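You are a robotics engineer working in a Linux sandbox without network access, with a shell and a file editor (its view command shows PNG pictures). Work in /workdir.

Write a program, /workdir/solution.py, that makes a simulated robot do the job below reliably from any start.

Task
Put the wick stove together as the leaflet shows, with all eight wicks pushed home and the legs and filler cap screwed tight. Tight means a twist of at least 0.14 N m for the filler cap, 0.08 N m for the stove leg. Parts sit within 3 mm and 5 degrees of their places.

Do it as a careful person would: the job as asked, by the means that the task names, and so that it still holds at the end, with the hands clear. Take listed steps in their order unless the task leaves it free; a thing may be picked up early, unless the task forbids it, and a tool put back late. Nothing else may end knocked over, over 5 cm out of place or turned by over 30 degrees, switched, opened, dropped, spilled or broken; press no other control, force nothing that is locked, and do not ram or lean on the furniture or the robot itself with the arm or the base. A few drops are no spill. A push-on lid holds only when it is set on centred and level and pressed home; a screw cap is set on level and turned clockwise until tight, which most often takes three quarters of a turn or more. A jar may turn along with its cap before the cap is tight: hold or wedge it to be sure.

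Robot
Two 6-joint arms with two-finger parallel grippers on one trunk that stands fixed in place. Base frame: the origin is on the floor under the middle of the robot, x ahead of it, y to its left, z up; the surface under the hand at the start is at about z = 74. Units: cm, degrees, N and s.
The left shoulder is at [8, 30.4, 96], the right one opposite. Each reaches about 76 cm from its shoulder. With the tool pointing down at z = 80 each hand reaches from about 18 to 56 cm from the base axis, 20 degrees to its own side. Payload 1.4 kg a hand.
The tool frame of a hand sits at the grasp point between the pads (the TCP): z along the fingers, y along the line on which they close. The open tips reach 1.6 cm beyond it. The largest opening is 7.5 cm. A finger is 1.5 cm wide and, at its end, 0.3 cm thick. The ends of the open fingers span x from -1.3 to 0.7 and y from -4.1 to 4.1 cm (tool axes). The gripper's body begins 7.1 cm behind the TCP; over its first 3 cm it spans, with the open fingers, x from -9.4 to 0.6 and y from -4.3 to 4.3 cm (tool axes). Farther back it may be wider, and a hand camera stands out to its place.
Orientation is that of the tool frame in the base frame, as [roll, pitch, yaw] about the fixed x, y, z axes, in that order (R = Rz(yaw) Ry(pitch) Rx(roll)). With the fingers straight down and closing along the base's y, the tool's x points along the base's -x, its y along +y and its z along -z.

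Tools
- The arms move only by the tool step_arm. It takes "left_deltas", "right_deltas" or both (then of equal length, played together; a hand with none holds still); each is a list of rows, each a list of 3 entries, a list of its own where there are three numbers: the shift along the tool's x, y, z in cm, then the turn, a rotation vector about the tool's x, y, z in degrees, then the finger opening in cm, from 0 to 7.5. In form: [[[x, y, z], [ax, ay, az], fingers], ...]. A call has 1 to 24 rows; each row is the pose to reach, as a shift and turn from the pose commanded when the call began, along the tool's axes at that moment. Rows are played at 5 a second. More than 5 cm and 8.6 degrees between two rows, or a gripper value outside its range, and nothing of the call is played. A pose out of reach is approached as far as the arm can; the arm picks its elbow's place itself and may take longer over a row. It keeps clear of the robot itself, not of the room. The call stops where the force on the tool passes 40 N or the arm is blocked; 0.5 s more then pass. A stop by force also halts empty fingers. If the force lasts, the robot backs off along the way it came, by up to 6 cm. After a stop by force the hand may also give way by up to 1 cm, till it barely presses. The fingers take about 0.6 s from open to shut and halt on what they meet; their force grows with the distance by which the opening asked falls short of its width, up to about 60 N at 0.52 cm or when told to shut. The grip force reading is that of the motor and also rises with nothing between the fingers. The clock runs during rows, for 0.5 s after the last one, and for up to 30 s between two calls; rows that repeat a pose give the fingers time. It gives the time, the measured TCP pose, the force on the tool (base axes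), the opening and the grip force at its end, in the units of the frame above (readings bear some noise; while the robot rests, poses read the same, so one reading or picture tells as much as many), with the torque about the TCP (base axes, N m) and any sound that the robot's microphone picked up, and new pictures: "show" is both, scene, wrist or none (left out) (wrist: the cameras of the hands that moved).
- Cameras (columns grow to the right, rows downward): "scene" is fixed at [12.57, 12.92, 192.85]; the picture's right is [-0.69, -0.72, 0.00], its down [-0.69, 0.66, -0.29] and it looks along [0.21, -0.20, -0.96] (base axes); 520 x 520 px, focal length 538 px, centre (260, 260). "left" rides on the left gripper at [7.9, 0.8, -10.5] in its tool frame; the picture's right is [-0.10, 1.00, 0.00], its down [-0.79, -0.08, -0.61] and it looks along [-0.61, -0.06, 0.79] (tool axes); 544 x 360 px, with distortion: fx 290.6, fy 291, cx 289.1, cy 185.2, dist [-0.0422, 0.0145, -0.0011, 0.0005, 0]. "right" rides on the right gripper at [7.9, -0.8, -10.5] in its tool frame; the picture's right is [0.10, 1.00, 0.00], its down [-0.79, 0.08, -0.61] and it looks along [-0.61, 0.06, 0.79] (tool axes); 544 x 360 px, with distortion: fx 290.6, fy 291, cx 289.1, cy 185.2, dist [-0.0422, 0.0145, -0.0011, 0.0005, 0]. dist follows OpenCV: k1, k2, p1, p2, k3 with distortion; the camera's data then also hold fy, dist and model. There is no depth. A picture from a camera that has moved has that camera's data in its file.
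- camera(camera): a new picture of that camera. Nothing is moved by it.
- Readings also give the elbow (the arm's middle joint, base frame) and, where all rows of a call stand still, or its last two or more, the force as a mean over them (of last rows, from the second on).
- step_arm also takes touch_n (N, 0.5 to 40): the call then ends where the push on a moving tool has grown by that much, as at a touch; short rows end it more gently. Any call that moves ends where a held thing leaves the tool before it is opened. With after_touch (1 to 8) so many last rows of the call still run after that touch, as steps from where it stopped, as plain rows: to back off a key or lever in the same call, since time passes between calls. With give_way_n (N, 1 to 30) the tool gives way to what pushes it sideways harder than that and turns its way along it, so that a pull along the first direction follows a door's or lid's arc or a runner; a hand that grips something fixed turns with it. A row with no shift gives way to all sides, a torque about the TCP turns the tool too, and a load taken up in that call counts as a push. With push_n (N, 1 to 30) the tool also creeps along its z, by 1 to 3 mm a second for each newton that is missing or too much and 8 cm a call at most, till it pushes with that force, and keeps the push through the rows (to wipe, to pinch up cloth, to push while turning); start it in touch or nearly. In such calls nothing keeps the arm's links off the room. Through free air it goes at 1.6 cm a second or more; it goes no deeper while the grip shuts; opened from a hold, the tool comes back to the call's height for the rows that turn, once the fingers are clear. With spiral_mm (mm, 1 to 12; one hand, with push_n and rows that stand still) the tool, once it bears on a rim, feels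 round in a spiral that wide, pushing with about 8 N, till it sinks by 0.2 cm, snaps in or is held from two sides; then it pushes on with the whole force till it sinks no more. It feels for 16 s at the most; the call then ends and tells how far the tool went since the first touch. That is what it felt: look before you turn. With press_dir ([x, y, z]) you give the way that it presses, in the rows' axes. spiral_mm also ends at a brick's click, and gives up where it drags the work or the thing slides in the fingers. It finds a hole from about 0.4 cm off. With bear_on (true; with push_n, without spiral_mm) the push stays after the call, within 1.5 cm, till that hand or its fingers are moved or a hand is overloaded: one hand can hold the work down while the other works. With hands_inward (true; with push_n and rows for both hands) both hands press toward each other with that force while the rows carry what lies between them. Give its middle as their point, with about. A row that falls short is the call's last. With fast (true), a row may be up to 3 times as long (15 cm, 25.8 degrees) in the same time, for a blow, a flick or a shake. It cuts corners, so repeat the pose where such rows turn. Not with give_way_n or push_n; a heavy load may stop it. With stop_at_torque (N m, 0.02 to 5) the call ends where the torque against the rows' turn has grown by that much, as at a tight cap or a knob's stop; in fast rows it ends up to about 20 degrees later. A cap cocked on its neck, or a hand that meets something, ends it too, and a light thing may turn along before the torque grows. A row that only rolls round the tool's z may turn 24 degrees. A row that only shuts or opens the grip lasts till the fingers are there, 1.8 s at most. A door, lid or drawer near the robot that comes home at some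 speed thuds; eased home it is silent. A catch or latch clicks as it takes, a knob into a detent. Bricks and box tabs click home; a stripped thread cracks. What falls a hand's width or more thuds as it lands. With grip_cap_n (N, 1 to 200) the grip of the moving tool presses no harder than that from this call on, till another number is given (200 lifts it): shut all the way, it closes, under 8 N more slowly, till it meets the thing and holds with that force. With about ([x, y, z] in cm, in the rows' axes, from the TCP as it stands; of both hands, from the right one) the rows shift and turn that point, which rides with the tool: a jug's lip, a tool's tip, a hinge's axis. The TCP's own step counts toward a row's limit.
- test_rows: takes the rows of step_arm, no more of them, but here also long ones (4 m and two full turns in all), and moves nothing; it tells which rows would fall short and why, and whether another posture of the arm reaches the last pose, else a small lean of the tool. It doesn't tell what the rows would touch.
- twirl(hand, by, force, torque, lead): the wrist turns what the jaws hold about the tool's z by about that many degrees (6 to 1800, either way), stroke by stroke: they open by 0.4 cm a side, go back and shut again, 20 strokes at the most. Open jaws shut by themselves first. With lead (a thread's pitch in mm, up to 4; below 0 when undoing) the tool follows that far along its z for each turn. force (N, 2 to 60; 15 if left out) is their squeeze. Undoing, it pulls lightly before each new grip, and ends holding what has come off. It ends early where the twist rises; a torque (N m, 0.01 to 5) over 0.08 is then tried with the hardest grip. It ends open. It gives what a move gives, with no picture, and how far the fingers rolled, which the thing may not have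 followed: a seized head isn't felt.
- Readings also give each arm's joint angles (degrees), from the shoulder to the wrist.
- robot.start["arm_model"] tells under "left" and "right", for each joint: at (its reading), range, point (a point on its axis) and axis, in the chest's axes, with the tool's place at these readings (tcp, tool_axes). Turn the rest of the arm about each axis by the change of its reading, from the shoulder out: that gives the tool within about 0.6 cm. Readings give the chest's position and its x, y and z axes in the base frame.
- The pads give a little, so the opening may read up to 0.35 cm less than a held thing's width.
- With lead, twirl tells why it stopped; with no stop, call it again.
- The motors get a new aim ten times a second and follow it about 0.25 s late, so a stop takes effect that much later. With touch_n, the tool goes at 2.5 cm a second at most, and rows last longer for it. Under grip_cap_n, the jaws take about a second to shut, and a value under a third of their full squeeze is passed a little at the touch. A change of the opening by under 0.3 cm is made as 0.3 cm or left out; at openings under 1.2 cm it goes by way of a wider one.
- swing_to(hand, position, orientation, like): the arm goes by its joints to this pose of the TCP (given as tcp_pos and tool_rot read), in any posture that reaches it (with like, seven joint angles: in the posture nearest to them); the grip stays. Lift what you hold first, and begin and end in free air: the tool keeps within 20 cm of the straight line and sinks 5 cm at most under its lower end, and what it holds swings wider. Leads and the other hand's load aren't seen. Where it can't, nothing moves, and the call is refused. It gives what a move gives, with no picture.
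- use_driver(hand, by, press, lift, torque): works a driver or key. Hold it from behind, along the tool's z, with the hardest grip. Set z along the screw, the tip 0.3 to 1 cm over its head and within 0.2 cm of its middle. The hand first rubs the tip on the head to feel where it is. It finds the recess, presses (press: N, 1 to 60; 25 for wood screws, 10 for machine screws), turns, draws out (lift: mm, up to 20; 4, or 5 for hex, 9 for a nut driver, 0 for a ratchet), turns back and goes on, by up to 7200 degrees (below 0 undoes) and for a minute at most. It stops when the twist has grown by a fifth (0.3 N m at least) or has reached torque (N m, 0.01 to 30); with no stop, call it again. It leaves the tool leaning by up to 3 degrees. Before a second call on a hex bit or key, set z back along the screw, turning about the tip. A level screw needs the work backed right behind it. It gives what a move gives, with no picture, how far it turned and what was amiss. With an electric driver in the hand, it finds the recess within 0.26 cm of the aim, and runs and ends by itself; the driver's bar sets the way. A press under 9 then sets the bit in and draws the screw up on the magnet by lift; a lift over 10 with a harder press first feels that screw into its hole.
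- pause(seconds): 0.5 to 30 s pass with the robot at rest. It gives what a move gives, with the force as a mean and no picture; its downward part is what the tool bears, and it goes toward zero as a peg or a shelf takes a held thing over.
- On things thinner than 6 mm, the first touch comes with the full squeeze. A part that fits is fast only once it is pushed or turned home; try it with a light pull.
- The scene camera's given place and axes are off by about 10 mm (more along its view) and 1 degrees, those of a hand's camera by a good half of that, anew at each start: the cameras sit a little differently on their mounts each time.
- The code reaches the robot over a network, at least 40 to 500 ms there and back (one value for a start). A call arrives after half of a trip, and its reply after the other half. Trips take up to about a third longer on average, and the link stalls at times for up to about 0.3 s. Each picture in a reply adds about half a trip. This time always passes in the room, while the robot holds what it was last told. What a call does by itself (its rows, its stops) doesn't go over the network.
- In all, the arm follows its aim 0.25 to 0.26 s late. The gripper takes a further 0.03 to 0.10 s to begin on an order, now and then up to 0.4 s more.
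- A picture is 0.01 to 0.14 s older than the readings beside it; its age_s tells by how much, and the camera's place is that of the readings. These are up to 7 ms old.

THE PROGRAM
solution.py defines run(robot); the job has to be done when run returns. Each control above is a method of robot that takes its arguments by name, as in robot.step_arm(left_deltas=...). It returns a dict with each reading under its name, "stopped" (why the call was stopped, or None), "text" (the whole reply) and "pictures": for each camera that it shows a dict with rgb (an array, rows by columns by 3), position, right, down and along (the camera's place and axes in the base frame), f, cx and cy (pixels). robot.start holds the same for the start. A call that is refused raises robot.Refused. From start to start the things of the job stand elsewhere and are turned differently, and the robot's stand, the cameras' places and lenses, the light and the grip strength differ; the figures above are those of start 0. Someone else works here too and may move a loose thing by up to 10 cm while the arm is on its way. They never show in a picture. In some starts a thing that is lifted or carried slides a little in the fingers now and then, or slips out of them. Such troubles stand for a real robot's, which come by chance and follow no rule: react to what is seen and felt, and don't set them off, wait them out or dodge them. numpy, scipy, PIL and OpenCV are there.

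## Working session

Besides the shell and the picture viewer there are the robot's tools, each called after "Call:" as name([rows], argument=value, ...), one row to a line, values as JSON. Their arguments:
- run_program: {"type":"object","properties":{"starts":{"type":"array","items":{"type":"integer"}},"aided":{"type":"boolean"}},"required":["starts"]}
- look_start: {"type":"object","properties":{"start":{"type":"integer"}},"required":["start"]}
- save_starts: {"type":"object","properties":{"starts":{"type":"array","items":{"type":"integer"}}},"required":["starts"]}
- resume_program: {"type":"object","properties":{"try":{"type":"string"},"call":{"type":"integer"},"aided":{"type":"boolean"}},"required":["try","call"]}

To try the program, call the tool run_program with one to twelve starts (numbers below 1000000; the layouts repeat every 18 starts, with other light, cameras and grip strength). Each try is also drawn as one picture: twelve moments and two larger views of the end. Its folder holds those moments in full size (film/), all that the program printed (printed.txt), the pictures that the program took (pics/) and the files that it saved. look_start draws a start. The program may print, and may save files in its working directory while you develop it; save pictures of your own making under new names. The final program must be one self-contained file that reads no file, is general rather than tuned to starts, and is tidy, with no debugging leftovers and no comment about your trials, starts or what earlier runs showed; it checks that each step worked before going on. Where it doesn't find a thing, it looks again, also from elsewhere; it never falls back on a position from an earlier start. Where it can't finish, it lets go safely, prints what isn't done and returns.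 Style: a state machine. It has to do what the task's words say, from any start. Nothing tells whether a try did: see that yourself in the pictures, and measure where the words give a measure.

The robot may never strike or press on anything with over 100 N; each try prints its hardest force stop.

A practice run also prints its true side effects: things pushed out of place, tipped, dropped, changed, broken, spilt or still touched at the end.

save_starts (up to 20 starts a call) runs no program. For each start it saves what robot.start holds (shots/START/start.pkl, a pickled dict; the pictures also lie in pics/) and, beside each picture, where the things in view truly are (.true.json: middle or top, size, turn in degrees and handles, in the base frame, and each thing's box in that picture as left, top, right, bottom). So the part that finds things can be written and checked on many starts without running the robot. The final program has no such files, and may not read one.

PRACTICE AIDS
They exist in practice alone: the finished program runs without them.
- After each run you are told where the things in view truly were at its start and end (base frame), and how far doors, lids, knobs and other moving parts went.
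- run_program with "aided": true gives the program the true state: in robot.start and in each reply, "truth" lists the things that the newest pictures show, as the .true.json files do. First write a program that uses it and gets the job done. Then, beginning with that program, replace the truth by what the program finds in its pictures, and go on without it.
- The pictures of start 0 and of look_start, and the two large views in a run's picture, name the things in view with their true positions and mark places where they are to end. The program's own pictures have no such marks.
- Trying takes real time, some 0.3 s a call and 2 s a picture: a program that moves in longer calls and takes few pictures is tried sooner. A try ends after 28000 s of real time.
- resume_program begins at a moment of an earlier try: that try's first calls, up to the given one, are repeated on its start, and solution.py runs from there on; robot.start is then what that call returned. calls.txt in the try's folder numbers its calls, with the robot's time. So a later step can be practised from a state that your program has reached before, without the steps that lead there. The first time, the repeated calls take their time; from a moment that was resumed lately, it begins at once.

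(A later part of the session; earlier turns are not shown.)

```bash
cd /workdir; cat src/60_assembly.py
```

```text
# ---------------------------------------------------------------------------------------------
# The assembly, as a state machine
# ---------------------------------------------------------------------------------------------

PATIENCE = 10  # how often things may go wrong on the way to one seat


class Seat:
    """A part's place on the tank, and the way into it as heights above that place.

    mouths: where the part meets a tight spot. set_on: where it stands before it is pushed or screwed home.
    """

    def __init__(self, kind, T, mouths, set_on=0.0, torque=0.0):
        self.kind, self.T, self.mouths, self.set_on, self.torque = kind, T, mouths, set_on, torque
        self.entry, self.thing = mouths[0] + 1.7, None


def leaflet_seats():
    """All seats, in the order of the leaflet."""
    def at(point, z):
        return pose((point[0], point[1], z))

    return ([Seat(CAP, at(NECK, TANK_TOP), [1.05], 0.48, 0.25)]
            + [Seat(WICK, at(tube, WICK_FOOT), [8.0], 6.5) for tube in TUBES]
            + [Seat(NARROW, pose(7.5 * UP), [4.9, 2.5]), Seat(SPREADER, pose(13.95 * UP), [0.65]),
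               Seat(WIDE, pose(6.45 * UP), [10.0, 5.95, 3.55]), Seat(CASING, pose(5.55 * UP), [10.7, 0.85])]
            + [Seat(LEG, at(stud, TANK_TOP), [1.18], 0.33, 0.15) for stud in STUDS]
            + [Seat(RING, pose(RING_FOOT * UP), [1.1])]
            + [Seat(REST, raised(slot, RING_FOOT + 0.33), [0.86]) for slot in SLOTS])


class Assembly(Worker):
    """Each state is a method that returns the next state, or raises Trouble."""

    def __init__(self, link):
        super().__init__(link)
        self.seats, self.seat, self.job, self.troubles = leaflet_seats(), None, None, 0
        self.surveyed = False

    def open_seats(self):
        return [seat for seat in self.seats if seat.thing is None]

    def goal(self, height=0.0):
        """The pose of the part in hand, a height above its seat."""
        return raised(self.tank.T @ self.job.in_tank, height)

    def start(self):
        self.survey()
        self.surveyed, self.troubles = True, 0
        return self.arrange

    def arrange(self):
        """Brings a far tank within reach, after moving any part that stands in its way."""
        self.job = None
        if self.way_in() < 3:
            return self.choose
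        track = [Thing(TANK, shifted(self.tank.T, (-d, 0, 0))) for d in np.linspace(2, self.way_in(), 3)]
        for thing in [t for kind in COUNTS for t in self.loose(kind)]:
            if self.level(thing.place) == TABLE and norm((track[-1].place - thing.place)[:2]) < 10.7 + thing.kind.radius:
                self.things += track
                spots = self.free_spots(thing.kind.radius, 1)
                del self.things[-len(track):]
                if spots and self.troubles < 3:
                    self.job = self.plan([thing], pose(spots[0]))
                    self.job.direct = False
                    return self.pick_up
        self.draw_tank_near()
        return self.choose

    def choose(self):
        """Takes the next seat of the leaflet; of several alike, the farthest."""
        self.job, self.troubles, self.failures = None, 0, []
        if not self.open_seats():
            return self.finish
        alike = [seat for seat in self.open_seats() if seat.kind is self.open_seats()[0].kind]
        source = np.mean([t.place for t in self.loose(alike[0].kind)] or [self.tank.place], 0)
        shoulder = arm_root(self.nearest_hand(source).side)
        self.seat = max(alike, key=lambda seat: norm(apply(self.tank.T, seat.T[:3, 3]) - shoulder))
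        return self.fetch

    def fetch(self):
        seat, self.job = self.seat, None
        if not self.loose(seat.kind):
            self.search(seat.kind, self.tank.place, self.homes(seat.kind))
        things = sorted(self.loose(seat.kind), key=lambda thing: norm(thing.place - self.tank.place))
        things = things[:1 if self.on_stove(things[0]) else 3]
        self.job = self.plan(things, self.tank.T @ seat.T, seat)
        self.job.in_tank = inverse(self.tank.T) @ self.job.goal
        return self.pick_up

    def pick_up(self):
        job = self.job
        self.failures.append((job.hand, job.thing.kind, job.start @ job.grip.T))
        self.locate(job)
        self.grasp(job)
        self.failures.pop()
        job.hand.glide([drawn_back(job.hand.tool, self.lift_for(job.thing))], 1.5, 1.0)
        return self.carry if job.direct else self.stop_over

    def stop_over(self):
        self.put_down(self.job)
        return self.fetch if self.seat else self.arrange

    def carry(self):
        seat, hand = self.seat, self.job.hand
        tools = [self.goal(height) @ inverse(hand.hold) for height in (seat.mouths[-1], seat.entry + 1, 0)]
        if seat.torque:
            tools += [about(self.goal()[:3, 3], rot_z(a)) @ tools[-1] for a in (-65, -30, 30, 65)]
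        part = np.vstack([seat.kind.hull[::1 + len(seat.kind.hull) // 12], seat.kind.halo])
        marks = apply(self.tank.T, [polar(7, a, max(7, seat.T[2, 3])) for a in range(0, 360, 60)])
        self.work_site = np.vstack([apply(self.goal(seat.mouths[-1] + HOVER), part), marks]), tools
        self.move(hand, self.goal(seat.entry) @ inverse(hand.hold))
        self.watch(hand, anew=self.job.setbacks > 0)
        return self.insert

    def insert(self):
        """Brings the part past each tight spot, and lets it down."""
        seat, job, hand = self.seat, self.job, self.job.hand
        for height, lower in zip(seat.mouths, [h + HOVER for h in seat.mouths[1:]] + [seat.set_on]):
            tool = raised(self.thread(hand, self.goal(height), height - seat.set_on), lower - height)
            left = self.lower(hand, tool, 0.25 * (lower == seat.set_on))
            if left > 0.45 and seat.kind is not WICK:
                raise Trouble(f"the {seat.kind.name} does not go down")
        job.thing.T, job.depth = tool @ hand.hold, seat.set_on + left
        return self.fasten if seat.torque else self.press if seat.set_on else self.release

    def press(self):
        self.job.depth = max(0, self.push_home(self.job.hand, self.job.depth))
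        self.job.hand.check_load()
        if self.job.depth > 3.5:
            raise Trouble(f"the {self.seat.kind.name} has gone past its tube")
        return self.release

    def fasten(self):
        self.job.turned += self.screw(self.job.hand, self.job.thing, self.job.grip, self.seat.torque)
        self.job.depth = 0
        return self.release

    def release(self):
        job = self.job
        self.let_go(job.hand, job.grip.opening, job.thing.kind.height - job.grip.T[2, 3] + 3.2)
        job.thing.T = self.goal()
        return self.inspect

    def inspect(self):
        """Makes sure that the part sits where it belongs. One that came tight after many turns does."""
        seat, job, thing = self.seat, self.job, self.job.thing
        self.follow_stove(self.other(job.hand))
        if job.turned < 600 and not self.sits_right():
            self.watch(job.hand, anew=True)
            if not self.sits_right():
                raise Trouble(f"the {seat.kind.name} does not sit right")
        thing.T, thing.fitted, seat.thing = self.goal(), True, thing
        return self.choose

    def sits_right(self):
        seat, job, thing = self.seat, self.job, self.job.thing
        thing.T = self.goal(job.depth or 0.0)
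        seen = self.sight(thing, job.hand)
        thing.lost = seen is None
        if thing.lost:
            return False
        aside, height, lean = offset(seat.kind, seen, self.goal())
        thing.T, job.depth = seen, max(0.0, height) if seat.set_on and aside < 1.0 else None
        return aside < 0.6 and height + seat.kind.radius * sind(lean) < 0.4 and lean < 6

    def regrip(self):
        """Takes hold again of a part that is on its seat but not yet home."""
        job = self.job
        self.move(job.hand, ready_pose(self.seat.kind, job.grip, self.goal(job.depth)))
        self.follow_stove(job.hand)
        job.thing.T = self.goal(job.depth)
        self.grasp(job)
        return self.fasten if self.seat.torque else self.press

    def recover(self):
        """Gets the hands free of what went wrong, finds what was lost, and takes the step up again."""
        job = self.job
        if not self.surveyed:
            return self.start
        if job and job.hand.load:
            return self.try_again
        if job:
            self.let_go(job.hand, job.grip.opening, 4.0)
        if job and norm((job.hand.tool[:3, 3] - self.tank.place)[:2]) < 15:
            self.follow_stove(self.other(job.hand))
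        if job and job.depth is not None and job.thing.lost:
            self.sits_right()
        if job and job.depth is not None and self.seat.set_on and not job.thing.lost:
            return self.regrip
        self.job = None
        for thing in [t for t in self.things if t.lost]:
            self.things.remove(thing)
            self.search(thing.kind, thing.middle, [thing.T, self.settled(thing), *self.homes(thing.kind)])
        return self.fetch if self.seat else self.arrange

    def try_again(self):
        """Lifts the part in hand off the stove for a new try. After the second, it is put down for another grip."""
        job = self.job
        job.setbacks, job.depth = job.setbacks + 1, None
        if job.direct and self.on_stove(job.thing):
            rise = self.goal(self.seat.entry)[2, 3] - job.thing.place[2]
            job.hand.follow([raised(job.hand.tool, max(0, rise))], 1.0)
            self.follow_stove(self.other(job.hand))
        if job.setbacks > 1:
            self.failures.append((job.hand, job.thing.kind, job.goal @ job.grip.T))
            self.divert()
        return self.carry if job.direct else self.stop_over

    def divert(self):
        """Sends the part in hand to a free place instead of its goal, if there is one."""
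        goal = self.place_aside(self.job)
        if goal is not None:
            self.job.goal, self.job.direct = goal, False
        return goal is not None

    def give_up(self):
        """Puts down what is held, where that can be done."""
        if self.job and self.job.hand.load:
            if not self.divert():
                self.job.goal = self.job.start
            self.put_down(self.job)
        return self.finish

    def finish(self):
        for hand in self.hands:
            if hand.load or hand.asked == 0:
                self.let_go(hand, hand.opening + 1.5, 4.0)
        for hand in sorted(self.hands, key=lambda hand: -norm(hand.tool[:3, 3] - (45, 0, TABLE))):
            self.park(hand)

    def work(self, state):
        while state:
            try:
                state = state()
            except (Trouble, ValueError, cv2.error) as trouble:
                print(f"{state.__name__}: {trouble}")
                self.troubles += 1
                ways_on = [self.recover] * PATIENCE + [self.give_up, self.give_up, self.finish, self.finish, None]
                state = ways_on[self.troubles - 1]
        left = [seat.kind.name for seat in self.open_seats()]
        print("Not fitted: " + ", ".join(left) if left else "The stove is put together.")


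def run(robot):
    assembly = Assembly(Link(robot))
    assembly.work(assembly.start)
```

```bash
cd /workdir; cat src/50_handling.py
```

```text
# ---------------------------------------------------------------------------------------------
# Picking up, steering and screwing
# ---------------------------------------------------------------------------------------------


STOPOVER = 12.0  # the price of putting a thing down to grip it anew
STROKE = 130  # the longest turn of the hand in screwing
HANDY_TANK = 47.0  # how far ahead the tank may stand for all its seats to be in easy reach
SLIDING = (1.2, 0.25, 1.2, 1.5, 20.0, 1.5)  # how a thing may shift and turn between the pads
HOVER, PROBE = 0.5, 0.7  # how far above a tight spot a thing is lined up, and how deep it is tried
PECKS = [(0.0, 0)] + [(radius, angle) for radius in (0.22, 0.44) for angle in (0, 180, 60, 240, 120, 300)]


class Plan:
    """Which hand takes a thing how, and the thing's poses (of all that are alike) at both ends."""

    def __init__(self, thing, starts, goals):
        """The cheapest of the ways to hold the thing that both ends have in common."""
        self.thing, self.price, self.direct = thing, np.inf, True
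        self.depth, self.turned, self.setbacks = None, 0, 0  # how far the thing has got
        for hand, grip in filter(goals.get, starts):
            (first, start), (last, goal) = starts[hand, grip], goals[hand, grip]
            if first + last + grip.cost < self.price:
                self.hand, self.grip, self.start, self.goal = hand, grip, start, goal
                self.price = first + last + grip.cost


def offset(kind, T, goal):
    """How far a part's foot is from a goal: sideways, upwards, and in degrees."""
    off = inverse(goal) @ T
    angle = tilt(off) if kind.round else min(gap(off, turn)[1] for turn in kind.turns)
    return norm(off[:2, 3]), off[2, 3], angle


def drawn_back(tool, by):
    """A tool pose moved as steeply up as may be at right angles to the fingers' closing."""
    return shifted(tool, by * unit(UP - tool[:3, 1] * np.clip(tool[2, 1], -0.6, 0.6)))


def closes_level(kind, grip, T, lenience=1.0):
    """Whether the fingers close about level on a part at a pose."""
    return abs((T @ inverse(grip.hold))[2, 1]) < lenience * (0.2 if kind.round else 0.5)


def ready_pose(kind, grip, T):
    """From where the tool comes to a grip: from above or, for a wall, from before the part's mouth."""
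    tool, free = T @ grip.T, kind.height - grip.T[2, 3] + 2.9
    if grip.width < 0.5:
        return shifted(tool, free * T[:3, 2])
    return drawn_back(tool, free if tilt(T) < 45 else kind.lying[2, 3] + 2.6)


class Worker(Looker):
    """The room, with the skills that all steps share."""

    def __init__(self, link):
        super().__init__(link)
        self.work_site = None  # points that the watching hand must see, and tool poses that it must leave free
        self.failures = []  # hands, kinds of part and tool poses that have not worked

    # Planning

    def plan(self, things, goal, seat=None):
        """The first move on the cheapest way to bring one of the things to the goal, which may be a seat."""
        kind = things[0].kind
        holds = list(itertools.product(self.hands, kind.grips))
        goals = self.ways(things[0], goal, holds, seat.entry if seat else 3.0, seat)
        starts = {thing: self.ways(thing, self.surfaced(thing), holds, self.lift_for(thing)) for thing in things}
        best = self.first_move(starts, holds, goals)
        for thing in things:
            if best.price == np.inf:
                rough = self.ways(thing, self.surfaced(thing), itertools.product(self.hands, kind.rough_grips), 3.0)
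                handiest = sorted(rough, key=lambda hold: rough[hold][0] + hold[1].cost)[:8]
                best = self.first_move({thing: rough}, holds + handiest, goals)
        if best.price == np.inf:
            things[0].lost = True
            raise Trouble(f"no hand can bring the {kind.name} to its place")
        return best

    def first_move(self, starts, holds, goals):
        """The best plan from the things' starts, straight to the goal or by way of one or two stopovers."""
        plans, some = [Plan(thing, start, goals) for thing, start in starts.items()], next(iter(starts))
        if any(starts.values()) and min(plan.price for plan in plans) > STOPOVER + 5:
            stops = [(self.ways(some, T, holds, 3.0), price) for T, price in self.stopovers(some.kind)]
            last = [price + Plan(None, stop, goals).price for stop, price in stops]
            for (stop, price), direct in zip(stops, last):
                onward = min([direct] + [price + Plan(None, stop, b).price + end for (b, _), end in zip(stops, last)])
                for thing, start in starts.items():
                    plans.append(Plan(thing, start, stop))
                    plans[-1].price, plans[-1].direct = plans[-1].price + onward, False
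        return min(plans, key=lambda plan: plan.price)

    def place_aside(self, plan):
        """The handiest pose in which the held thing can be put down."""
        options = [(extra + price, goal) for T, extra in self.stopovers(plan.thing.kind)
                   for price, goal in self.ways(plan.thing, T, [(plan.hand, plan.grip)], 3.0).values()]
        return min(options, key=lambda option: option[0])[1] if options else None

    def ways(self, thing, T, holds, rise, seat=None):
        """For each hand and grip that can hold the thing at a pose: a price, and the best of all poses alike."""
        ways, poses = {}, thing.kind.alike(T)
        for hand, grip in holds:
            best = np.inf
            for bound, k in sorted((strain(hand, P @ grip.T, grip.rough), k) for k, P in enumerate(poses)):
                price = self.price(hand, thing, grip, poses[k], rise, seat) if bound < best else np.inf
                if price < best:
                    best, ways[hand, grip] = price, (price, poses[k])
        return ways

    def price(self, hand, thing, grip, T, rise, seat):
        """How awkward and cramped it is to hold the thing so and raise it, and to see and swing it on a seat."""
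        if not closes_level(thing.kind, grip, T):
            return np.inf
        tools = [drawn_back(T @ grip.T, height) for height in (0, 0.5, rise / 2, rise)]
        tools += [ready_pose(thing.kind, grip, T)] * bool(tilt(T) > 10)
        price = max(strain(hand, tool, grip.rough) for tool in tools) + self.mistrust(hand, thing.kind, tools[0])
        if price < np.inf:
            tight, room = (self.clearance(hand, some, grip.opening, [thing], other_arm=False, snug=grip.rough)
                           for some in (tools[:1], tools[1:]))
            fits = min(tight, room) > (-0.3 if grip.rough else 0.1)
            price += max(0, 4 - 4 * room, 10 - 30 * room) if fits else np.inf
        if seat:
            price += grip.cost_at_seat + 6 * max(0, T[2, 3] + 3.5 - apply(tools[0], hand.mount[:3, 3])[2])
        if price < np.inf and seat and seat.torque:
            low, high = self.swing(hand, thing, tools[0], T[:3, 3], grip.opening, 15)
            price += 3 * (STROKE / (high - low) - 1) if high - low >= 30 else np.inf
            price += 10 * self.hidden(hand, tools[0], apply(raised(T, 2), thing.kind.halo), [thing])
        return price

    def mistrust(self, hand, kind, tool):
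        """The price of gripping a part much as in tries that have failed."""
        likeness = [1 - np.dot(gap(tool, T), (1 / 12, 1 / 50)) for h, k, T in self.failures if (h, k) == (hand, kind)]
        return 8 * np.clip(likeness, 0, 1).sum()

    def free_spots(self, radius, count):
        """Level places on and between the boards with nothing near them, roomy and handy for both arms first."""
        front = max(board.place[0] for board in self.boards) - 15 + radius
        spots = []
        for margin, aside, stride in ((3.0, 32, 5), (2.0, 42, 4), (1.0, 42, 3)):
            places = self.ground(self.tank.place, self.tank.place[0] - front, 8, aside)
            places = places[::stride, ::stride].reshape(-1, 3)
            for r in np.arange(radius + margin, 0, -1.0):
                probes = places[:, None] + [polar(r, a, 0.7) for a in range(0, 360, 20)]
                room = self.distance(probes.reshape(-1, 3), self.standing()).reshape(probes.shape[:2])
                places = places[((room > 0.6) & (self.level(probes) == places[:, 2:])).all(1)]
            reach = np.max([np.abs(norm((places - arm_root(hand.side))[:, :2]) - 40) for hand in self.hands], 0)
            for place in places[np.argsort(reach)]:
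                if len(spots) < count and all(norm(place - spot) > 8 for spot in spots):
                    spots.append(place)
            if len(spots) >= min(count, 2):
                break
        return spots

    def stopovers(self, kind):
        """Poses in which a part may be put down for a new grip, each with its price."""
        spots = self.free_spots(kind.radius, 5) if kind is not WICK else []
        stops = [(pose(spot, rot_z(a)), STOPOVER) for spot in spots for a in range(0, 1 if kind.round else 180, 30)]
        if kind.rough_grips and any(tilt(thing.T) > 45 for thing in self.loose(kind)) or kind is WICK:
            stops += [(pose(spot, rot_z(a)) @ kind.lying, 1.2 * STOPOVER)
                      for spot in self.free_spots(max(kind.radius, kind.height / 2), 4)
                      for a in range(0, 180 if kind.reversible else 360, 45)]
        return stops

    def swing(self, hand, thing, tool, axis, opening, step):
        """The angles between which the tool can swing round an upright axis, at most a stroke apart."""
        def free(angle):
            T = about(axis, rot_z(angle)) @ tool
            return (strain(hand, T) < np.inf
                    and self.clearance(hand, [T], opening, [thing], other_arm=False) > 0.15)

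        ends, ways = {-step: 0, step: 0}, [-step, step]
        while ways and ends[step] - ends[-step] + step <= STROKE:
            way = ways.pop(0)
            if free(ends[way] + way):
                ends[way] += way
                ways.append(way)
        return ends[-step], ends[step]

    def on_stove(self, thing):
        return norm((thing.place - self.tank.place)[:2]) < 10

    def lift_for(self, thing):
        """How far a thing must come up to be free of what it stands in."""
        if self.on_stove(thing):
            return max(3.0, 1.0 + max(t.place[2] + t.kind.height for t in self.things if t.fitted) - thing.place[2])
        return 4.5 if thing.kind in (WICK, LEG) else 3.0

    # Picking up and letting go

    def make_way(self, hand, tools):
        """Parks the other hand unless it is well clear of this one at the tool poses."""
        other = self.other(hand)
        balls = np.stack([arm_balls(hand.side, T, WIDEST) for T in tools])
        if arms_apart(balls, arm_balls(other.side, other.tool, other.opening)) < 4:
            self.park(other)

    def move(self, hand, goal, within=0.3):
        """Travels to the goal, and has the other hand make way if need be."""
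        self.make_way(hand, [goal])
        path = self.route(hand, goal)
        if path is None:
            self.park(self.other(hand))
        self.travel(hand, goal, within, path)

    def locate(self, plan):
        """Looks at the thing from just above, or else from near there, till its pose is sure."""
        thing, hand, grip = plan.thing, plan.hand, plan.grip
        thing.T, hand.asked, misses = plan.start, grip.opening, 0
        self.make_way(hand, [thing.T @ grip.T])
        for look in itertools.count():
            self.move(hand, self.vantage(hand, thing, ready_pose(thing.kind, grip, thing.T), 0.4 * misses))
            before = thing.T
            if not self.look_at(thing, hand):
                thing.T, misses = before, misses + 1
            elif not self.can_grip(plan):
                raise Trouble(f"the {thing.kind.name} cannot be gripped that way")
            elif look >= 3 or np.dot(gap(before @ grip.T, thing.T @ grip.T), (1, 0.15)) < 0.7:
                return
            if misses == 2:
                thing.lost = True
                self.blanks.append((thing.kind, thing.middle))
                raise Trouble(f"the {thing.kind.name} is not where it was")

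    def can_grip(self, plan):
        hand, tool = plan.hand, self.surfaced(plan.thing) @ plan.grip.T
        return (hand.joints_for(tool)[1] > -2 and closes_level(plan.thing.kind, plan.grip, plan.thing.T, 1.3)
                and self.clearance(hand, [tool], plan.grip.opening, [plan.thing], snug=True) > -0.5)

    def grasp(self, plan):
        thing, hand, grip = plan.thing, plan.hand, plan.grip
        above, tool = ready_pose(thing.kind, grip, thing.T), thing.T @ grip.T
        if gap(hand.tool, above)[0] > 1.5:
            hand.asked += 1.2 * (self.clearance(hand, [tool], grip.opening + 1.2, [thing]) > 0.2)
            self.move(hand, above)
        hand.glide([between(above, tool, 0.15), tool], 1.0, 0.15)
        width = hand.grip(0)
        if not max(0.05, grip.width - 0.45) < width < grip.width + grip.slack + 0.45:
            thing.lost = True
            raise Trouble(f"the fingers missed the {thing.kind.name}")
        thing.T = tool @ grip.hold
        hand.load, hand.hold, hand.held_width = thing, inverse(hand.tool) @ thing.T, width
        hand.hold[1, 3], hand.sure_hold = grip.hold[1, 3], hand.hold

    def let_go(self, hand, opening, rise):
        here, hand.load = hand.tool, None
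        hand.relax()
        hand.grip(opening)
        hand.follow([raised(here, rise)], 1.5)

    def put_down(self, plan):
        """Sets the held thing down on a level surface."""
        hand, thing, tool = plan.hand, plan.thing, plan.goal @ plan.grip.T
        self.move(hand, drawn_back(tool, 4.5 if thing.kind is WICK else 2.5))
        match([hand.shot()], [thing], [0.4, 0.05, 0.4, 1, 5, 5], 0.75, 6, hand.tool, 14,
              others=self.scenery(hand, [thing]))
        hand.hold = inverse(hand.tool) @ thing.T
        down = (tool @ hand.hold)[:3, :3] @ plan.goal[2, :3]
        goal = pose(plan.goal[:3, 3], turn_onto(unit(down), UP) @ (tool @ hand.hold)[:3, :3])
        hand.glide([raised(goal @ inverse(hand.hold), 1.8)], 1.0, 0.25)
        self.lower(hand, goal @ inverse(hand.hold), 0.5)
        self.let_go(hand, plan.grip.opening, 3.5)
        thing.T = goal

    def way_in(self):
        """How far the tank should come nearer, without passing the table's edge."""
        return self.tank.place[0] - max(HANDY_TANK, self.table_edge() + 11)

    def draw_tank_near(self):
        """Pulls a far tank in by its neck, as far as the way is free."""
        tank, rim = self.tank, np.array([polar(10, a, 0.8) for a in range(90, 271, 10)])

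        def run(angle):
            steps = np.arange(0.0, self.way_in(), 0.5)
            gaps = [self.distance(tank.place + rim + polar(d, angle), self.standing([tank])).min() for d in steps]
            return 0.5 * len(list(itertools.takewhile(lambda room: room > min(0.7, gaps[0] - 0.1), gaps)))

        angle = max((180, 172, 188, 164, 196), key=run)
        if run(angle) < 3:
            return
        neck, way = Thing(TANK_NECK, tank.T @ pose(NECK - UP)), polar(run(angle), angle)
        holds = list(itertools.product(self.hands, TANK_NECK.grips))
        self.things.remove(tank)
        plan = Plan(neck, *(self.ways(neck, T, holds, 3.0) for T in (neck.T, shifted(neck.T, way))))
        self.things.append(tank)
        if plan.price < np.inf:
            hand, tool = plan.hand, plan.start @ plan.grip.T
            hand.asked = plan.grip.opening
            self.move(hand, raised(tool, 3.0))
            self.follow_stove(hand)
            tool = shifted(tool, apply(tank.T, NECK - UP) - neck.place)
            hand.glide([raised(tool, 2.0), tool], 1.0, 0.15)
            hand.grip(0)
            before = hand.tool
            hand.follow([shifted(tool, way)], 0.8, rest=2)
            tank.T = shifted(tank.T, (hand.tool - before)[:3, 3] * (1, 1, 0))
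            self.let_go(hand, plan.grip.opening, 5.0)
            self.find_stove(hand)

    # Steering by eye

    def watch(self, hand, anew=False):
        """Sets the other hand to see the work from the side, across the line of sight from this hand."""
        watcher, (points, tools) = self.other(hand), self.work_site
        middle, distance = points.mean(0), 20 + 0.7 * np.ptp(points, axis=0).max()
        balls = np.stack([arm_balls(hand.side, T, hand.opening + 2) for T in tools])
        eye = apply(tools[0], hand.mount[:3, 3])

        def cost(T):
            room = arms_apart(balls, arm_balls(watcher.side, T, WIDEST))
            camera = apply(T, watcher.mount[:3, 3])
            crossing = abs(sind(heading(middle - camera) - heading(middle - eye)))
            clutter = np.mean(self.leaflet.cast(camera, unit(points - camera))[1] == PAPER)
            stale = anew and gap(T, watcher.tool)[0] < 8
            return 6 * (1 - crossing) + max(0, 7 - room) + 4 * clutter + 3 * stale if room > 4 else np.inf

        watcher.asked = WIDEST
        views = self.viewpoints(watcher, points, [hand.load], distance, 50, cost)
        best = list(itertools.islice(views, 1))
        if anew or not best or np.dot(gap(best[0], watcher.tool), (1, 0.15)) > 9 or cost(watcher.tool) > cost(best[0]) + 1:
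            self.go_to_any(watcher, itertools.chain(best, views))

    def two_views(self, hand):
        """Shots of the work from the hand and from the watching hand, set right by the stove."""
        own = self.anchored(hand)[0]
        for loose in (1.0, 1.5, 2.0):
            side, anchored = self.anchored(self.other(hand), loose)
            if anchored:
                return [own, side]
            self.watch(hand, anew=True)
        raise Trouble("the stove is not where it was")

    def sight(self, thing, hand):
        """Where the cameras see a thing in or under a hand, in relation to the stove; None if they do not."""
        shots = self.two_views(hand)
        tool = shots[0].T @ inverse(hand.mount)
        others = [t for t in self.things if t.shape and t is not thing] + gripper_bodies(tool, hand.opening)
        lean, pivot = (1.5, pose(tool[:3, 3])) if hand.load else (0.5, pose(thing.middle))
        usual = np.array([0.25, 0.25, 0.25, lean, lean, FLAT if thing.kind.round else 1.5])
        last, sure = (tool @ hand.hold, tool @ hand.sure_hold) if hand.load else (thing.T, thing.T)
        ahead = unit(tool[:3, 3] - shots[0].eye)
        guesses = [(0.85, shifted(sure, d * ahead), usual, pivot, 1) for d in (0, -0.55, 0.55, -1.1, 1.1)]
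        guesses += [(0.72, last, usual, pivot, 3), (0.6, last, 3.5 * usual, pivot, 3)]
        guesses += [(0.6, last, SLIDING, tool, 12)] * bool(hand.load)
        best, seen, slid = 0.0, None, False
        for k, (enough, T, spread, frame, tries) in enumerate(guesses):
            if best > enough:
                break
            body, near = Body(thing.shape, T), spread is usual
            outcome = match(shots, [body], spread, 0.7, tries, frame, (8, 0) if near else (28, 10), others=others)
            if outcome.good(max(0.45, best + (0.04 if near else 0.1)), 5 if hand.load and near else 12):
                best, seen, slid = outcome.agreement, body.T, k > 0
        if seen is not None and hand.load:
            hand.hold = inverse(tool) @ seen
            hand.sure_hold = hand.hold if slid else hand.sure_hold
            thing.T = hand.tool @ hand.hold
        return seen

    def pose_to_bring(self, hand, goal):
        """Looks at the held thing. Gives the tool pose that brings it to the goal, and the way left."""
        thing = hand.load
        seen = self.sight(thing, hand)
        hand.check_load()
        if seen is None:
            raise Trouble(f"the {thing.kind.name} is not seen in the fingers")
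        if thing.kind.round:
            goal = pose(goal[:3, 3], turn_onto(seen[:3, 2], goal[:3, 2]) @ seen[:3, :3])
        return goal @ inverse(seen) @ hand.tool, offset(thing.kind, seen, goal)

    def steer(self, hand, goal, within):
        """Brings the held thing to the goal by eye. Gives the tool's pose for that."""
        for _ in range(4):
            tool, (aside, height, angle) = self.pose_to_bring(hand, goal)
            if aside < within and abs(height) < 0.6 and angle < 1.5:
                break
            hand.glide([raised(tool, max(0, min(height, 0.8))), tool], 1.0, 0.15)
        hand.settle(tool, 0.15)
        return tool

    def thread(self, hand, mouth, depth):
        """Brings the held thing past a tight spot, which it meets at the pose mouth, a depth above its seat.

        A thing that catches there is lifted and tried a little aside. Gives the tool's pose at the mouth.
        """
        unsure = heading(mouth[:3, 3] - apply(self.other(hand).tool, self.other(hand).mount[:3, 3]))
        allowed = 0.27 + max(0.0, PROBE - depth)
        for radius, angle in PECKS:
            aim = shifted(mouth, polar(radius, unsure + angle))
            deep = raised(self.steer(hand, raised(aim, HOVER), 0.2), -HOVER - PROBE)
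            self.feel_in(hand, deep, allowed)
            for harder in (False, True):
                if harder:
                    hand.settle(hand.braced(raised(deep, -0.4)), 0.15, 0.3)
                short = hand.tool[2, 3] - deep[2, 3]
                upright, (aside, height, lean) = self.pose_to_bring(hand, raised(mouth, -PROBE))
                if short < allowed and aside < 0.6 and height + hand.load.kind.radius * sind(lean) < allowed + 0.15:
                    return raised(upright, PROBE)
                if height > PROBE - 0.05 or aside > 0.6:
                    break
            hand.follow([raised(deep, PROBE + HOVER + 0.2)], 1.0)
        raise Trouble(f"the {hand.load.kind.name} does not go in")

    @staticmethod
    def feel_in(hand, deep, allowed):
        """Lowers the tool to a pose. A short thing that stays too high is rubbed round in widening circles."""
        hand.settle(deep, 0.15, 0.3)
        pressed = hand.braced(deep)
        for radius in (0.3, 0.45, 0.6):
            if hand.load.kind.height < 8 and hand.tool[2, 3] > deep[2, 3] + allowed + 0.05:
                hand.rub(pressed, radius)

    @staticmethod
    def lower(hand, end, beyond):
        """Lets the held thing down to the tool pose, and tells what is left of the way."""
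        hand.follow([raised(end, -beyond)], step=0.5, rest=1, touch_n=16)
        hand.check_load()
        return hand.tool[2, 3] - end[2, 3]

    @staticmethod
    def push_home(hand, depth):
        """Works the held thing down a tube, with a wiggle against binding. Tells what is left of the depth."""
        end, left = raised(hand.tool, -depth), [np.inf, np.inf, depth]
        while True:
            stopped = hand.settle(hand.braced(raised(end, max(left[-1] - 1.5, -0.7))), 0.3)
            left.append(hand.tool[2, 3] - end[2, 3])
            home = left[-1] < 0.1 and left[-2] < 0.8 or left[-2] < 0.4
            if stopped or home or hand.force[2] > 28 or left[-4] - left[-1] < 0.15:
                return left[-1]

    # Screwing

    def screw(self, hand, thing, grip, torque):
        """Turns the held thing clockwise, stroke by stroke, till fresh grips turn it no further."""
        start, axis = raised(thing.T @ grip.T, -0.15), thing.place
        low, high = self.swing(hand, thing, start, axis, grip.opening, 5)
        hand.load, stops = None, 0

        def arc(a, b, tool=start):
            return [about(axis, rot_z(x)) @ tool for x in np.linspace(a, b, 16)[1:]]

        hand.follow(arc(0, low, raised(hand.tool, -0.3)), stop_at_torque=2 * torque)
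        angle = heading((hand.tool @ inverse(start))[:3, 0])
        total = -angle
        for _ in range(2200 // max(30, int(high - low))):
            hand.grip(grip.opening)
            back = min(high, max(angle, low + 45)) if stops else high
            hand.follow(arc(angle, back), turn=24, fast=True)
            hand.grip(0)
            quick = total + back - low < 900 and not stops
            stopped = hand.follow(arc(back, low), turn=18 if quick else 4 if stops else 8, fast=quick,
                                  stop_at_torque=torque * (2 if stops else 1))
            if abs(hand.opening - grip.width) > 0.45 or stopped and "torque" not in stopped:
                raise Trouble(f"the fingers lost the {thing.kind.name}")
            angle = heading((hand.tool @ inverse(start))[:3, 0])
            total, stops = total + back - angle, stops + 1 if stopped else 0
            if stops >= 3 and back - angle < 30:
                return total
        hand.load, hand.hold = thing, grip.hold
        raise Trouble(f"the {thing.kind.name} does not come tight")
```

```bash
cd /workdir; cat src/30_hands.py; cat dev/seg.sh; ONLY=1 dev/sum.sh 035 87 70
```

```text
# ---------------------------------------------------------------------------------------------
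# The hands
# ---------------------------------------------------------------------------------------------


class Trouble(Exception):
    """A step did not work out."""


class Link:
    """The robot, and the newest of its readings."""

    def __init__(self, robot):
        self.robot, self.state = robot, dict(robot.start)

    def call(self, control, **arguments):
        try:
            reply = getattr(self.robot, control)(**arguments)
        except self.robot.Refused as refusal:
            raise Trouble(f"{control} was refused: {refusal}") from refusal
        self.state.update(reply)
        return reply

    def picture(self, camera):
        return self.call("camera", camera=camera)["pictures"][camera]


WRIST_GIVE = 0.026  # degrees by which a wrist joint yields for each N cm

# An arm's errors: six joint offsets, the sag of three joints, and the tool's shift and turn.
USUAL_ERRORS = np.array([0, 0, 0, 0, 0, 0, 0.3, 0.15, 0.35, 0.1, 0, -0.2, 0, 0, 0], float)
ERROR_SPREAD = np.array([1, 1.2, 0.9, 2, 1.6, 1.6, 0.7, 0.25, 0.25, 0.15, 0.12, 0.15, 0.3, 0.3, 0.3])


def true_pose(side, read, errors):
    """Where the tool is when it reads as given."""
    q = backward(side, read)[0]
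    out = norm((np.vstack([arm_points(side, q), read[:3, 3]]) - arm_root(side))[:, :2])
    hand = 0.6 * out[3] + 0.4 * out[4]
    levers = np.array([(out[1] + out[2] + 2 * hand) / 100 - 1,
                       (0.3 * out[2] + 0.7 * hand - out[1]) / 25 - 1, (hand - out[2]) / 10])
    bent = q + errors[:6] + np.r_[0, errors[6:9] * levers, 0, 0]
    return forward(side, bent) @ inverse(forward(side, q)) @ read @ pose(errors[9:12], from_rotvec(errors[12:]))


TRUNK = Solid([(6, y, 0, 7.2, 80, 99.6) for y in (-30, 30)], [((-15, -43.8, 81.8), (17.2, 43.8, 85.7))])
BEAM = Thing(Kind("beam", Shape().box(*TRUNK.boxes[0], FINGER), TRUNK), pose((0.3, 0, 0.3)))
HAND_CORNERS = np.array([(6.9, 0, -11.8, 2.3), (-4.4, 0, -16.6, 3.6), (0, 0, 0, 3.2)]
                        + [(x, y, -5.7, 1.7) for x in (-1.0, -7.7) for y in (-4.2, 4.2)])


def trunk_gap(T):
    """How far a hand at this pose is from where the robot guards its own trunk."""
    if T[0, 3] > 40:
        return 9.0
    return (TRUNK.distance(apply(T, HAND_CORNERS[:, :3])) - HAND_CORNERS[:, 3]).min()


def line(A, B, step=1.0, turn=4.0):
    """Poses along the straight way from A to B, without A."""
    distance, angle = gap(A, B)
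    count = int(max(1, np.ceil(distance / step), np.ceil(angle / turn)))
    return [between(A, B, k / count) for k in range(1, count + 1)]


class Hand:
    """One arm with its gripper and camera. It is steered by true poses, not by readings."""

    def __init__(self, link, side):
        self.link, self.side = link, side
        self.errors = USUAL_ERRORS.copy()
        self.mount = inverse(self.read) @ stated_camera(link.state["pictures"][side])
        self.aim, self.asked = self.read, WIDEST  # the pose and opening that are commanded
        self.load, self.held_width = None, 0.0
        self.hold, self.sure_hold = None, None  # the load's pose in the tool: as last seen, and since it last slid

    @property
    def read(self):
        turn = Rotation.from_euler("xyz", self.link.state[self.side + "_tool_rot"], degrees=True)
        return pose(self.link.state[self.side + "_tcp_pos"], turn.as_matrix())

    @property
    def tool(self):
        return true_pose(self.side, self.read, self.errors)

    @property
    def opening(self):
        return self.link.state[self.side + "_opening"]

    @property
    def force(self):
        return np.array(self.link.state[self.side + "_force"])

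    def reading_for(self, T):
        read = T
        for _ in range(2):
            read = T @ inverse(true_pose(self.side, read, self.errors)) @ read
        return read

    def joints_for(self, T):
        read = self.reading_for(T)
        q, leeway = backward(self.side, read)
        return q, min(leeway, 4 * trunk_gap(read))

    def pose_for(self, q):
        return true_pose(self.side, forward(self.side, q), self.errors)

    def braced(self, T):
        """The pose to aim at so that the soft wrist holds the tool at T against the present push."""
        q = backward(self.side, T)[0]
        there = forward(self.side, q)
        levers = np.degrees([(forward(self.side, q + step) - there)[2, 3] for step in np.eye(6)[3:]])
        give = WRIST_GIVE * np.clip(self.force[2], 0, 20) * np.r_[0, 0, 0, levers]
        return forward(self.side, q - give) @ inverse(there) @ T

    def shot(self):
        picture, tool = self.link.picture(self.side), self.tool
        shot = Shot(picture, tool @ self.mount, gripper_bodies(tool, self.opening))
        shot.taken = self, self.read, self.opening
        return shot

    def send(self, aims, **options):
        rows = []
        for aim in aims:
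            delta = inverse(self.aim) @ aim
            rows.append([delta[:3, 3].tolist(), to_rotvec(delta).tolist(), float(min(self.asked, WIDEST))])
        reply = self.link.call("step_arm", **{self.side + "_deltas": rows}, **options)
        if not reply["stopped"]:
            self.aim = aims[-1]
        elif "row's line" in reply["stopped"]:
            row = int(re.search(r"\d+", reply["stopped"])[0])
            begin, end = ([self.aim] + aims)[row - 1:row + 1]
            self.aim = min([begin] + line(begin, end, 0.05), key=lambda T: gap(T, self.read)[0])
        else:
            self.aim = self.read
        if self.load:
            self.load.T = self.tool @ self.hold
        return reply["stopped"]

    def follow(self, path, step=4.0, turn=8.0, rest=0, **options):
        """Runs through the poses, at most a step and a turn in a row, and eases off. Tells why it stopped."""
        fine = [self.aim]
        for T in path:
            fine += line(fine[-1], self.reading_for(T), step / 8, turn / 4)
        aims = [self.aim]
        for here, ahead in zip(fine[1:], fine[2:]):
            distance, angle = gap(aims[-1], ahead)
            if distance > min(step, 1.2 + 0.35 * gap(aims[-1], fine[-1])[0]) or angle > turn:
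                aims.append(here)
        aims = aims[1:] + [fine[-1]] * (1 + rest)
        for first in range(0, len(aims), 24):
            stopped = self.send(aims[first:first + 24], **options)
            if stopped:
                return stopped
        return None

    def settle(self, T, size=0.25, step=2.0):
        """Shakes the joints' friction off with a level wiggle that dies away on the pose."""
        aim, way = self.reading_for(T), polar(size, bearing(self.side, T[:3, 3]) + 40)
        approach = line(self.aim, aim, step)[:-1]
        return self.send(approach + [shifted(aim, share * way) for share in (1, -0.8, 0.55, -0.3, 0.1, 0)])

    def rub(self, T, radius):
        """Goes once round a level circle about the pose, and ends on the pose."""
        aim = self.reading_for(T)
        self.send([shifted(aim, polar(radius, angle)) for angle in range(0, 451, 30)] + [aim, aim])

    def glide(self, path, step=4.0, within=0.3):
        """Runs through free air and comes to rest on the last pose. What the arm falls short by is added."""
        stopped, added = self.follow(path, step, rest=1), np.eye(4)
        for attempt in range(3):
            self.check_load()
            distance, angle = gap(self.tool, path[-1])
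            if not stopped and distance < within and angle < 6 * within:
                return
            if distance > 0.7 * norm(added[:3, 3]) > 0.5:
                self.aim, stopped = self.aim @ added, "blocked"
                self.relax()
            elif attempt or distance > 1:
                self.aim, added = self.read, inverse(self.read) @ self.aim
            if stopped or distance > 3 or angle > 8:
                self.aim = self.read
                raise Trouble(f"the {self.side} arm was held up")
            stopped = self.settle(path[-1])

    def relax(self):
        """Aims at where the tool is, so that it presses on nothing."""
        self.follow([self.tool])

    def grip(self, opening, **options):
        self.asked = float(np.clip(opening, 0, WIDEST))
        self.send([self.aim], **options)
        return self.opening

    def check_load(self):
        if self.load and self.opening < 0.5 * self.held_width:
            thing, self.load = self.load, None
            thing.lost = True
            raise Trouble(f"the {thing.kind.name} slipped out of the fingers")

    def find_mount(self, shots):
        """Finds how the camera sits on the gripper, from the open fingers in its pictures."""
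        views = [shot.from_pose(self.mount, ()) for shot in shots]
        *fingers, palm = gripper_bodies(np.eye(4), WIDEST)
        outcome = match(views, fingers, [0.45, 0.45, 0.45, 0.4, 0.4, 0.4], 0.8, 8, pose(self.mount[:3, 3]),
                        others=[palm], jump=24, reaches=(10, 6, 4, 3, 2, 2))
        if outcome.good(0.6):
            self.mount = inverse(outcome.motion) @ self.mount
        return outcome.good(0.6)


def reposed(shot):
    """A shot, with its camera placed by what is now known of the arm."""
    hand, read, opening = shot.taken
    tool = true_pose(hand.side, read, hand.errors)
    return shot.from_pose(tool @ hand.mount, gripper_bodies(tool, opening))


def calibrate(hands, sightings, tank):
    """Finds the arms' errors and the tank's pose from (hand, reading, tank in its camera)."""
    def unpack(x):
        errors = dict(zip(hands, USUAL_ERRORS + x[3:].reshape(2, -1) * ERROR_SPREAD))
        return tank @ pose((x[0], x[1], 0), rot_z(x[2])), errors

    def misfit(x):
        T, errors = unpack(x)
        parts = [x[:3] / (3, 3, 6), x[3:]]
        for hand, read, seen in sightings:
            off = inverse(raised(T, 8)) @ true_pose(hand.side, read, errors[hand]) @ hand.mount @ seen
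            parts += [apply(off, 8 * UP) / 0.15, to_rotvec(off) / 0.3]
        return np.concatenate(parts)

    start = np.zeros(3 + 2 * len(USUAL_ERRORS))
    T, errors = unpack(least_squares(misfit, start, loss="soft_l1", f_scale=2, max_nfev=12, ftol=1e-3).x)
    for hand in hands:
        hand.errors = errors[hand]
    return T
#!/bin/bash
# seg.sh 030_start31 t0 t1 : compact log between two times
awk -v a=$2 -v b=$3 '/^#[0-9]+ t/{t=substr($2,2)+0} t>=a&&t<=b' /workdir/runs/$1/log.txt | grep -vE "${4:-^   (fit[0-9]+ (tank|top ring)|EV)}" | sed -E 's/ Mz \S+//; s/stopped in row/row/; s/\(array\(//; s/ +/ /g; s/pan rest/rest/' | cut -c1-${W:-150}
=== 87
end t 1774 leg(37,42) l10 p !leg does not come tight@1346 p !stove is not where it was@1373 !stove is not where it was@1408 !left arm was held up@1440 !left arm was held up@1450 !leg slipped out of fingers@1456 !stove is not where it was@1493 !stove is not where it was@1553 !stove is not where it was@1612 !stove is not where it was@1673 !stove is not where it was@1734 !left arm was held up@1768 real 3085 s
=== 70
end t 2372 leg(28,39) l10 ppppppppp !left arm was held up@1410 p !left arm was held up@1431 leg(28,33) l10 ppppp !fingers lost leg@1666 !fingers missed leg@1681 leg(27,27) l10 V !leg is not where it was@1772 !no hand can bring leg to its place@1867 !no hand can bring leg to its place@1947 !no hand can bring leg to its place@2017 !no hand can bring leg to its place@2190 !no hand can bring leg to its place@2262 !no hand can bring leg to its place@2339 real 3987 s
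```

```bash
cd /workdir; W=150 dev/seg.sh 035_start87 1190 1375 '^   (EV)' | awk 'NR<=75 || NR>135'
```

```text
#621 t1194 l 2x 0.1cm 0d > 40.08,11.15,93.94 F -4,2,-1 o 1.47 
 fit368 tank [622] a=0.61 n=342 d=0.07,0.08,-0.04 r=-0.2,0.4,0.1
 fit369 tank [623] a=0.81 n=283 d=0.03,0.17,0.00 r=0.3,0.2,0.1
 fit370 leg [622, 623] a=0.82 n=234 d=-0.00,-0.05,-0.15 r=0.0,0.6,0.0
 fit371 leg [622, 623] a=0.77 n=222 d=0.29,-0.32,0.02 r=0.0,0.5,-0.0
 fit372 leg [622, 623] a=0.80 n=233 d=-0.29,0.21,0.20 r=0.2,0.7,0.0
 fit373 leg [622, 623] a=0.75 n=222 d=0.58,-0.58,-0.29 r=-0.1,0.5,-0.0
 fit374 leg [622, 623] a=0.80 n=231 d=-0.58,0.48,0.52 r=0.3,0.7,0.0
 OFF [ 0.08 -0.07 0.48]
#624 t1200 l 6x 0.0cm 0d > 40.07,11.25,93.88 F 1,-2,-1 o 1.47 
#625 t1202 l 9x 1.2cm 0d > 40.04,11.18,92.78 F -2,0,-1 o 1.47 
 fit375 tank [626] a=0.67 n=320 d=0.04,0.05,0.03 r=-0.2,0.4,0.2
 fit376 tank [627] a=0.81 n=273 d=0.03,0.20,-0.02 r=0.3,0.2,-0.2
 fit377 leg [626, 627] a=0.74 n=239 d=0.07,-0.13,-0.16 r=-0.2,0.4,0.0
 fit378 leg [626, 627] a=0.78 n=221 d=0.36,-0.37,0.21 r=-0.1,0.3,-0.0
 fit379 leg [626, 627] a=0.75 n=239 d=-0.23,0.14,0.21 r=-0.1,0.5,0.0
 fit380 leg [626, 627] a=0.78 n=215 d=0.65,-0.64,-0.13 r=-0.2,0.2,-0.0
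 fit381 leg [626, 627] a=0.75 n=239 d=-0.50,0.43,0.48 r=0.2,0.4,0.0
 OFF [ 0.12 -0.1 0.45]
#628 t1206 l 2x 0.3cm 0d touch_=16 > 40.03,11.06,92.51 F -2,2,-1 o 1.47 
-- fasten leg 
#629 t1209 l 9x 0.4cm 65d stop_a=0.3 > 40.36,11.20,92.46 F 6,-4,5 o 1.47 
#630 t1210 l 1x 0.0cm 0d > 40.35,11.15,92.37 F 0,-1,1 o 2.77 
#631 t1212 l 6x 0.4cm 130d fast=True > 39.99,10.83,92.29 F 5,-3,1 o 2.77 
#632 t1213 l 1x 0.0cm 0d > 40.02,10.85,92.28 F 0,0,0 o 1.48 
#633 t1217 l 8x 0.5cm 130d fast=True stop_a=0.15 > 40.35,10.97,92.35 F 5,-3,1 o 1.47 
#634 t1218 l 1x 0.0cm 0d > 40.35,11.01,92.38 F 0,-1,-0 o 2.77 
#635 t1220 l 6x 0.5cm 130d fast=True > 40.04,10.80,92.31 F 2,-2,-1 o 2.77 
#636 t1222 l 1x 0.0cm 0d > 40.02,10.88,92.32 F 6,-2,2 o 1.5 
#637 t1225 l 8x 0.5cm 130d fast=True stop_a=0.15 > 40.38,11.00,92.39 F -3,1,-0 o 1.5 
#638 t1226 l 1x 0.0cm 0d > 40.43,11.04,92.54 F -1,0,-1 o 2.79 
#639 t1228 l 6x 0.5cm 130d fast=True > 39.92,10.86,92.34 F 6,-5,2 o 2.79 
#640 t1230 l 1x 0.0cm 0d > 39.96,10.82,92.36 F -3,1,0 o 1.47 
#641 t1233 l 8x 0.5cm 130d fast=True stop_a=0.15 > 40.38,11.04,92.47 F -2,-0,0 o 1.47 
#642 t1234 l 1x 0.0cm 0d > 40.40,11.06,92.47 F -2,2,-1 o 2.77 
#643 t1236 l 6x 0.5cm 130d fast=True > 40.03,10.85,92.34 F -2,1,-2 o 2.77 
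#644 t1237 l 1x 0.0cm 0d > 40.02,10.88,92.38 F -1,1,-1 o 1.47 
#645 t1240 l 8x 0.5cm 130d fast=True stop_a=0.15 > 40.37,10.99,92.45 F -9,3,-0 o 1.47 
#646 t1242 l 1x 0.0cm 0d > 40.34,10.96,92.45 F 0,0,-0 o 2.77 
#647 t1244 l 6x 0.5cm 130d fast=True > 39.92,10.84,92.38 F -4,3,-2 o 2.77 
#648 t1246 l 1x 0.0cm 0d > 39.99,10.87,92.40 F -1,1,-0 o 1.5 
#649 t1248 l 8x 0.5cm 130d fast=True stop_a=0.15 > 40.33,11.02,92.50 F 4,-4,3 o 1.48 
#650 t1250 l 1x 0.0cm 0d > 40.34,11.06,92.46 F 2,-1,1 o 2.78 
#651 t1252 l 6x 0.5cm 130d fast=True > 39.95,10.85,92.37 F 6,-4,1 o 2.78 
#652 t1253 l 1x 0.0cm 0d > 39.97,10.86,92.34 F -3,1,1 o 1.48 
#653 t1257 l 8x 0.5cm 130d fast=True stop_a=0.15 > 40.37,11.05,92.40 F -5,3,0 o 1.47 
#654 t1258 l 1x 0.0cm 0d > 40.38,11.02,92.46 F 1,-0,2 o 2.77 
#655 t1260 l 6x 0.5cm 130d fast=True > 39.98,10.85,92.37 F 2,0,-0 o 2.77 
#656 t1261 l 1x 0.0cm 0d > 40.01,10.87,92.38 F -1,-0,-0 o 1.46 
#657 t1267 l 19x 0.5cm 130d fast=False stop_a=0.15 > 40.34,11.00,92.45 F 1,-1,1 o 1.46 
#658 t1268 l 1x 0.0cm 0d > 40.37,11.04,92.54 F -2,0,-2 o 2.76 
#659 t1270 l 6x 0.5cm 130d fast=True > 39.98,10.82,92.35 F -5,3,-2 o 2.76 
#660 t1271 l 1x 0.0cm 0d > 40.03,10.88,92.33 F -1,0,0 o 1.48 
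#661 t1278 l 19x 0.5cm 130d fast=False stop_a=0.15 > 40.28,10.97,92.48 F 7,-4,2 o 1.46 STOP row 19 (left hand): the torque grew by the amount asked; t
#662 t1280 l 1x 0.0cm 0d > 40.27,10.95,92.45 F 0,-0,0 o 2.76 
#663 t1281 l 2x 0.2cm 42d fast=True > 40.27,11.16,92.31 F 7,-4,1 o 2.76 
#664 t1282 l 1x 0.0cm 0d > 40.16,11.09,92.29 F -1,1,-1 o 1.48 
#665 t1285 l 12x 0.2cm 45d fast=False stop_a=0.3 > 40.28,10.97,92.33 F -2,1,1 o 1.46 STOP row 6 (left hand): the torque grew by the amount asked; the 
#666 t1286 l 1x 0.0cm 0d > 40.29,10.96,92.34 F 0,-0,0 o 2.76 
#667 t1288 l 1x 0.2cm 15d fast=True > 40.21,11.17,92.41 F 2,-1,1 o 2.76 
#668 t1289 l 1x 0.0cm 0d > 40.13,11.13,92.34 F -3,2,0 o 1.48 
#669 t1294 l 12x 0.2cm 45d fast=False stop_a=0.3 > 40.32,11.02,92.40 F 3,-3,4 o 1.46 
#670 t1295 l 1x 0.0cm 0d > 40.35,11.14,92.37 F 1,-2,2 o 2.76 
#671 t1297 l 6x 0.5cm 130d fast=True > 39.91,10.93,92.23 F 6,-3,1 o 2.76 
#672 t1298 l 1x 0.0cm 0d > 39.98,10.90,92.34 F -0,-1,0 o 1.46 
#673 t1299 l 19x 0.5cm 130d fast=False stop_a=0.15 > 39.98,10.84,92.37 F -2,0,-0 o 1.46 STOP row 3 (left hand): the torque grew by the amount asked; t
#674 t1301 l 1x 0.0cm 0d > 39.98,10.85,92.37 F 0,0,0 o 2.76 
#675 t1302 l 1x 0.1cm 0d fast=True > 39.97,10.92,92.25 F -4,3,-2 o 2.76 
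#676 t1303 l 1x 0.0cm 0d > 39.99,10.88,92.25 F 0,0,-1 o 1.47 
#677 t1312 l 24x 0.4cm 87d fast=False stop_a=0.3 > 40.23,11.03,92.38 F -5,1,-2 o 1.47 
#678 t1315 l 10x 0.2cm 36d fast=False stop_a=0.3 > 40.27,11.01,92.40 F -6,2,-0 o 1.46 
#679 t1316 l 1x 0.0cm 0d > 40.36,11.07,92.31 F -1,1,0 o 2.76 
#680 t1318 l 6x 0.5cm 130d fast=True > 39.92,10.81,92.31 F 7,-5,1 o 2.76 
#681 t1320 l 1x 0.0cm 0d > 39.92,10.88,92.28 F -2,0,0 o 1.46 
#682 t1321 l 19x 0.5cm 130d fast=False stop_a=0.15 > 40.00,10.86,92.30 F 1,0,-1 o 1.47 STOP row 3 (left hand): the torque grew by the amount asked; th
```

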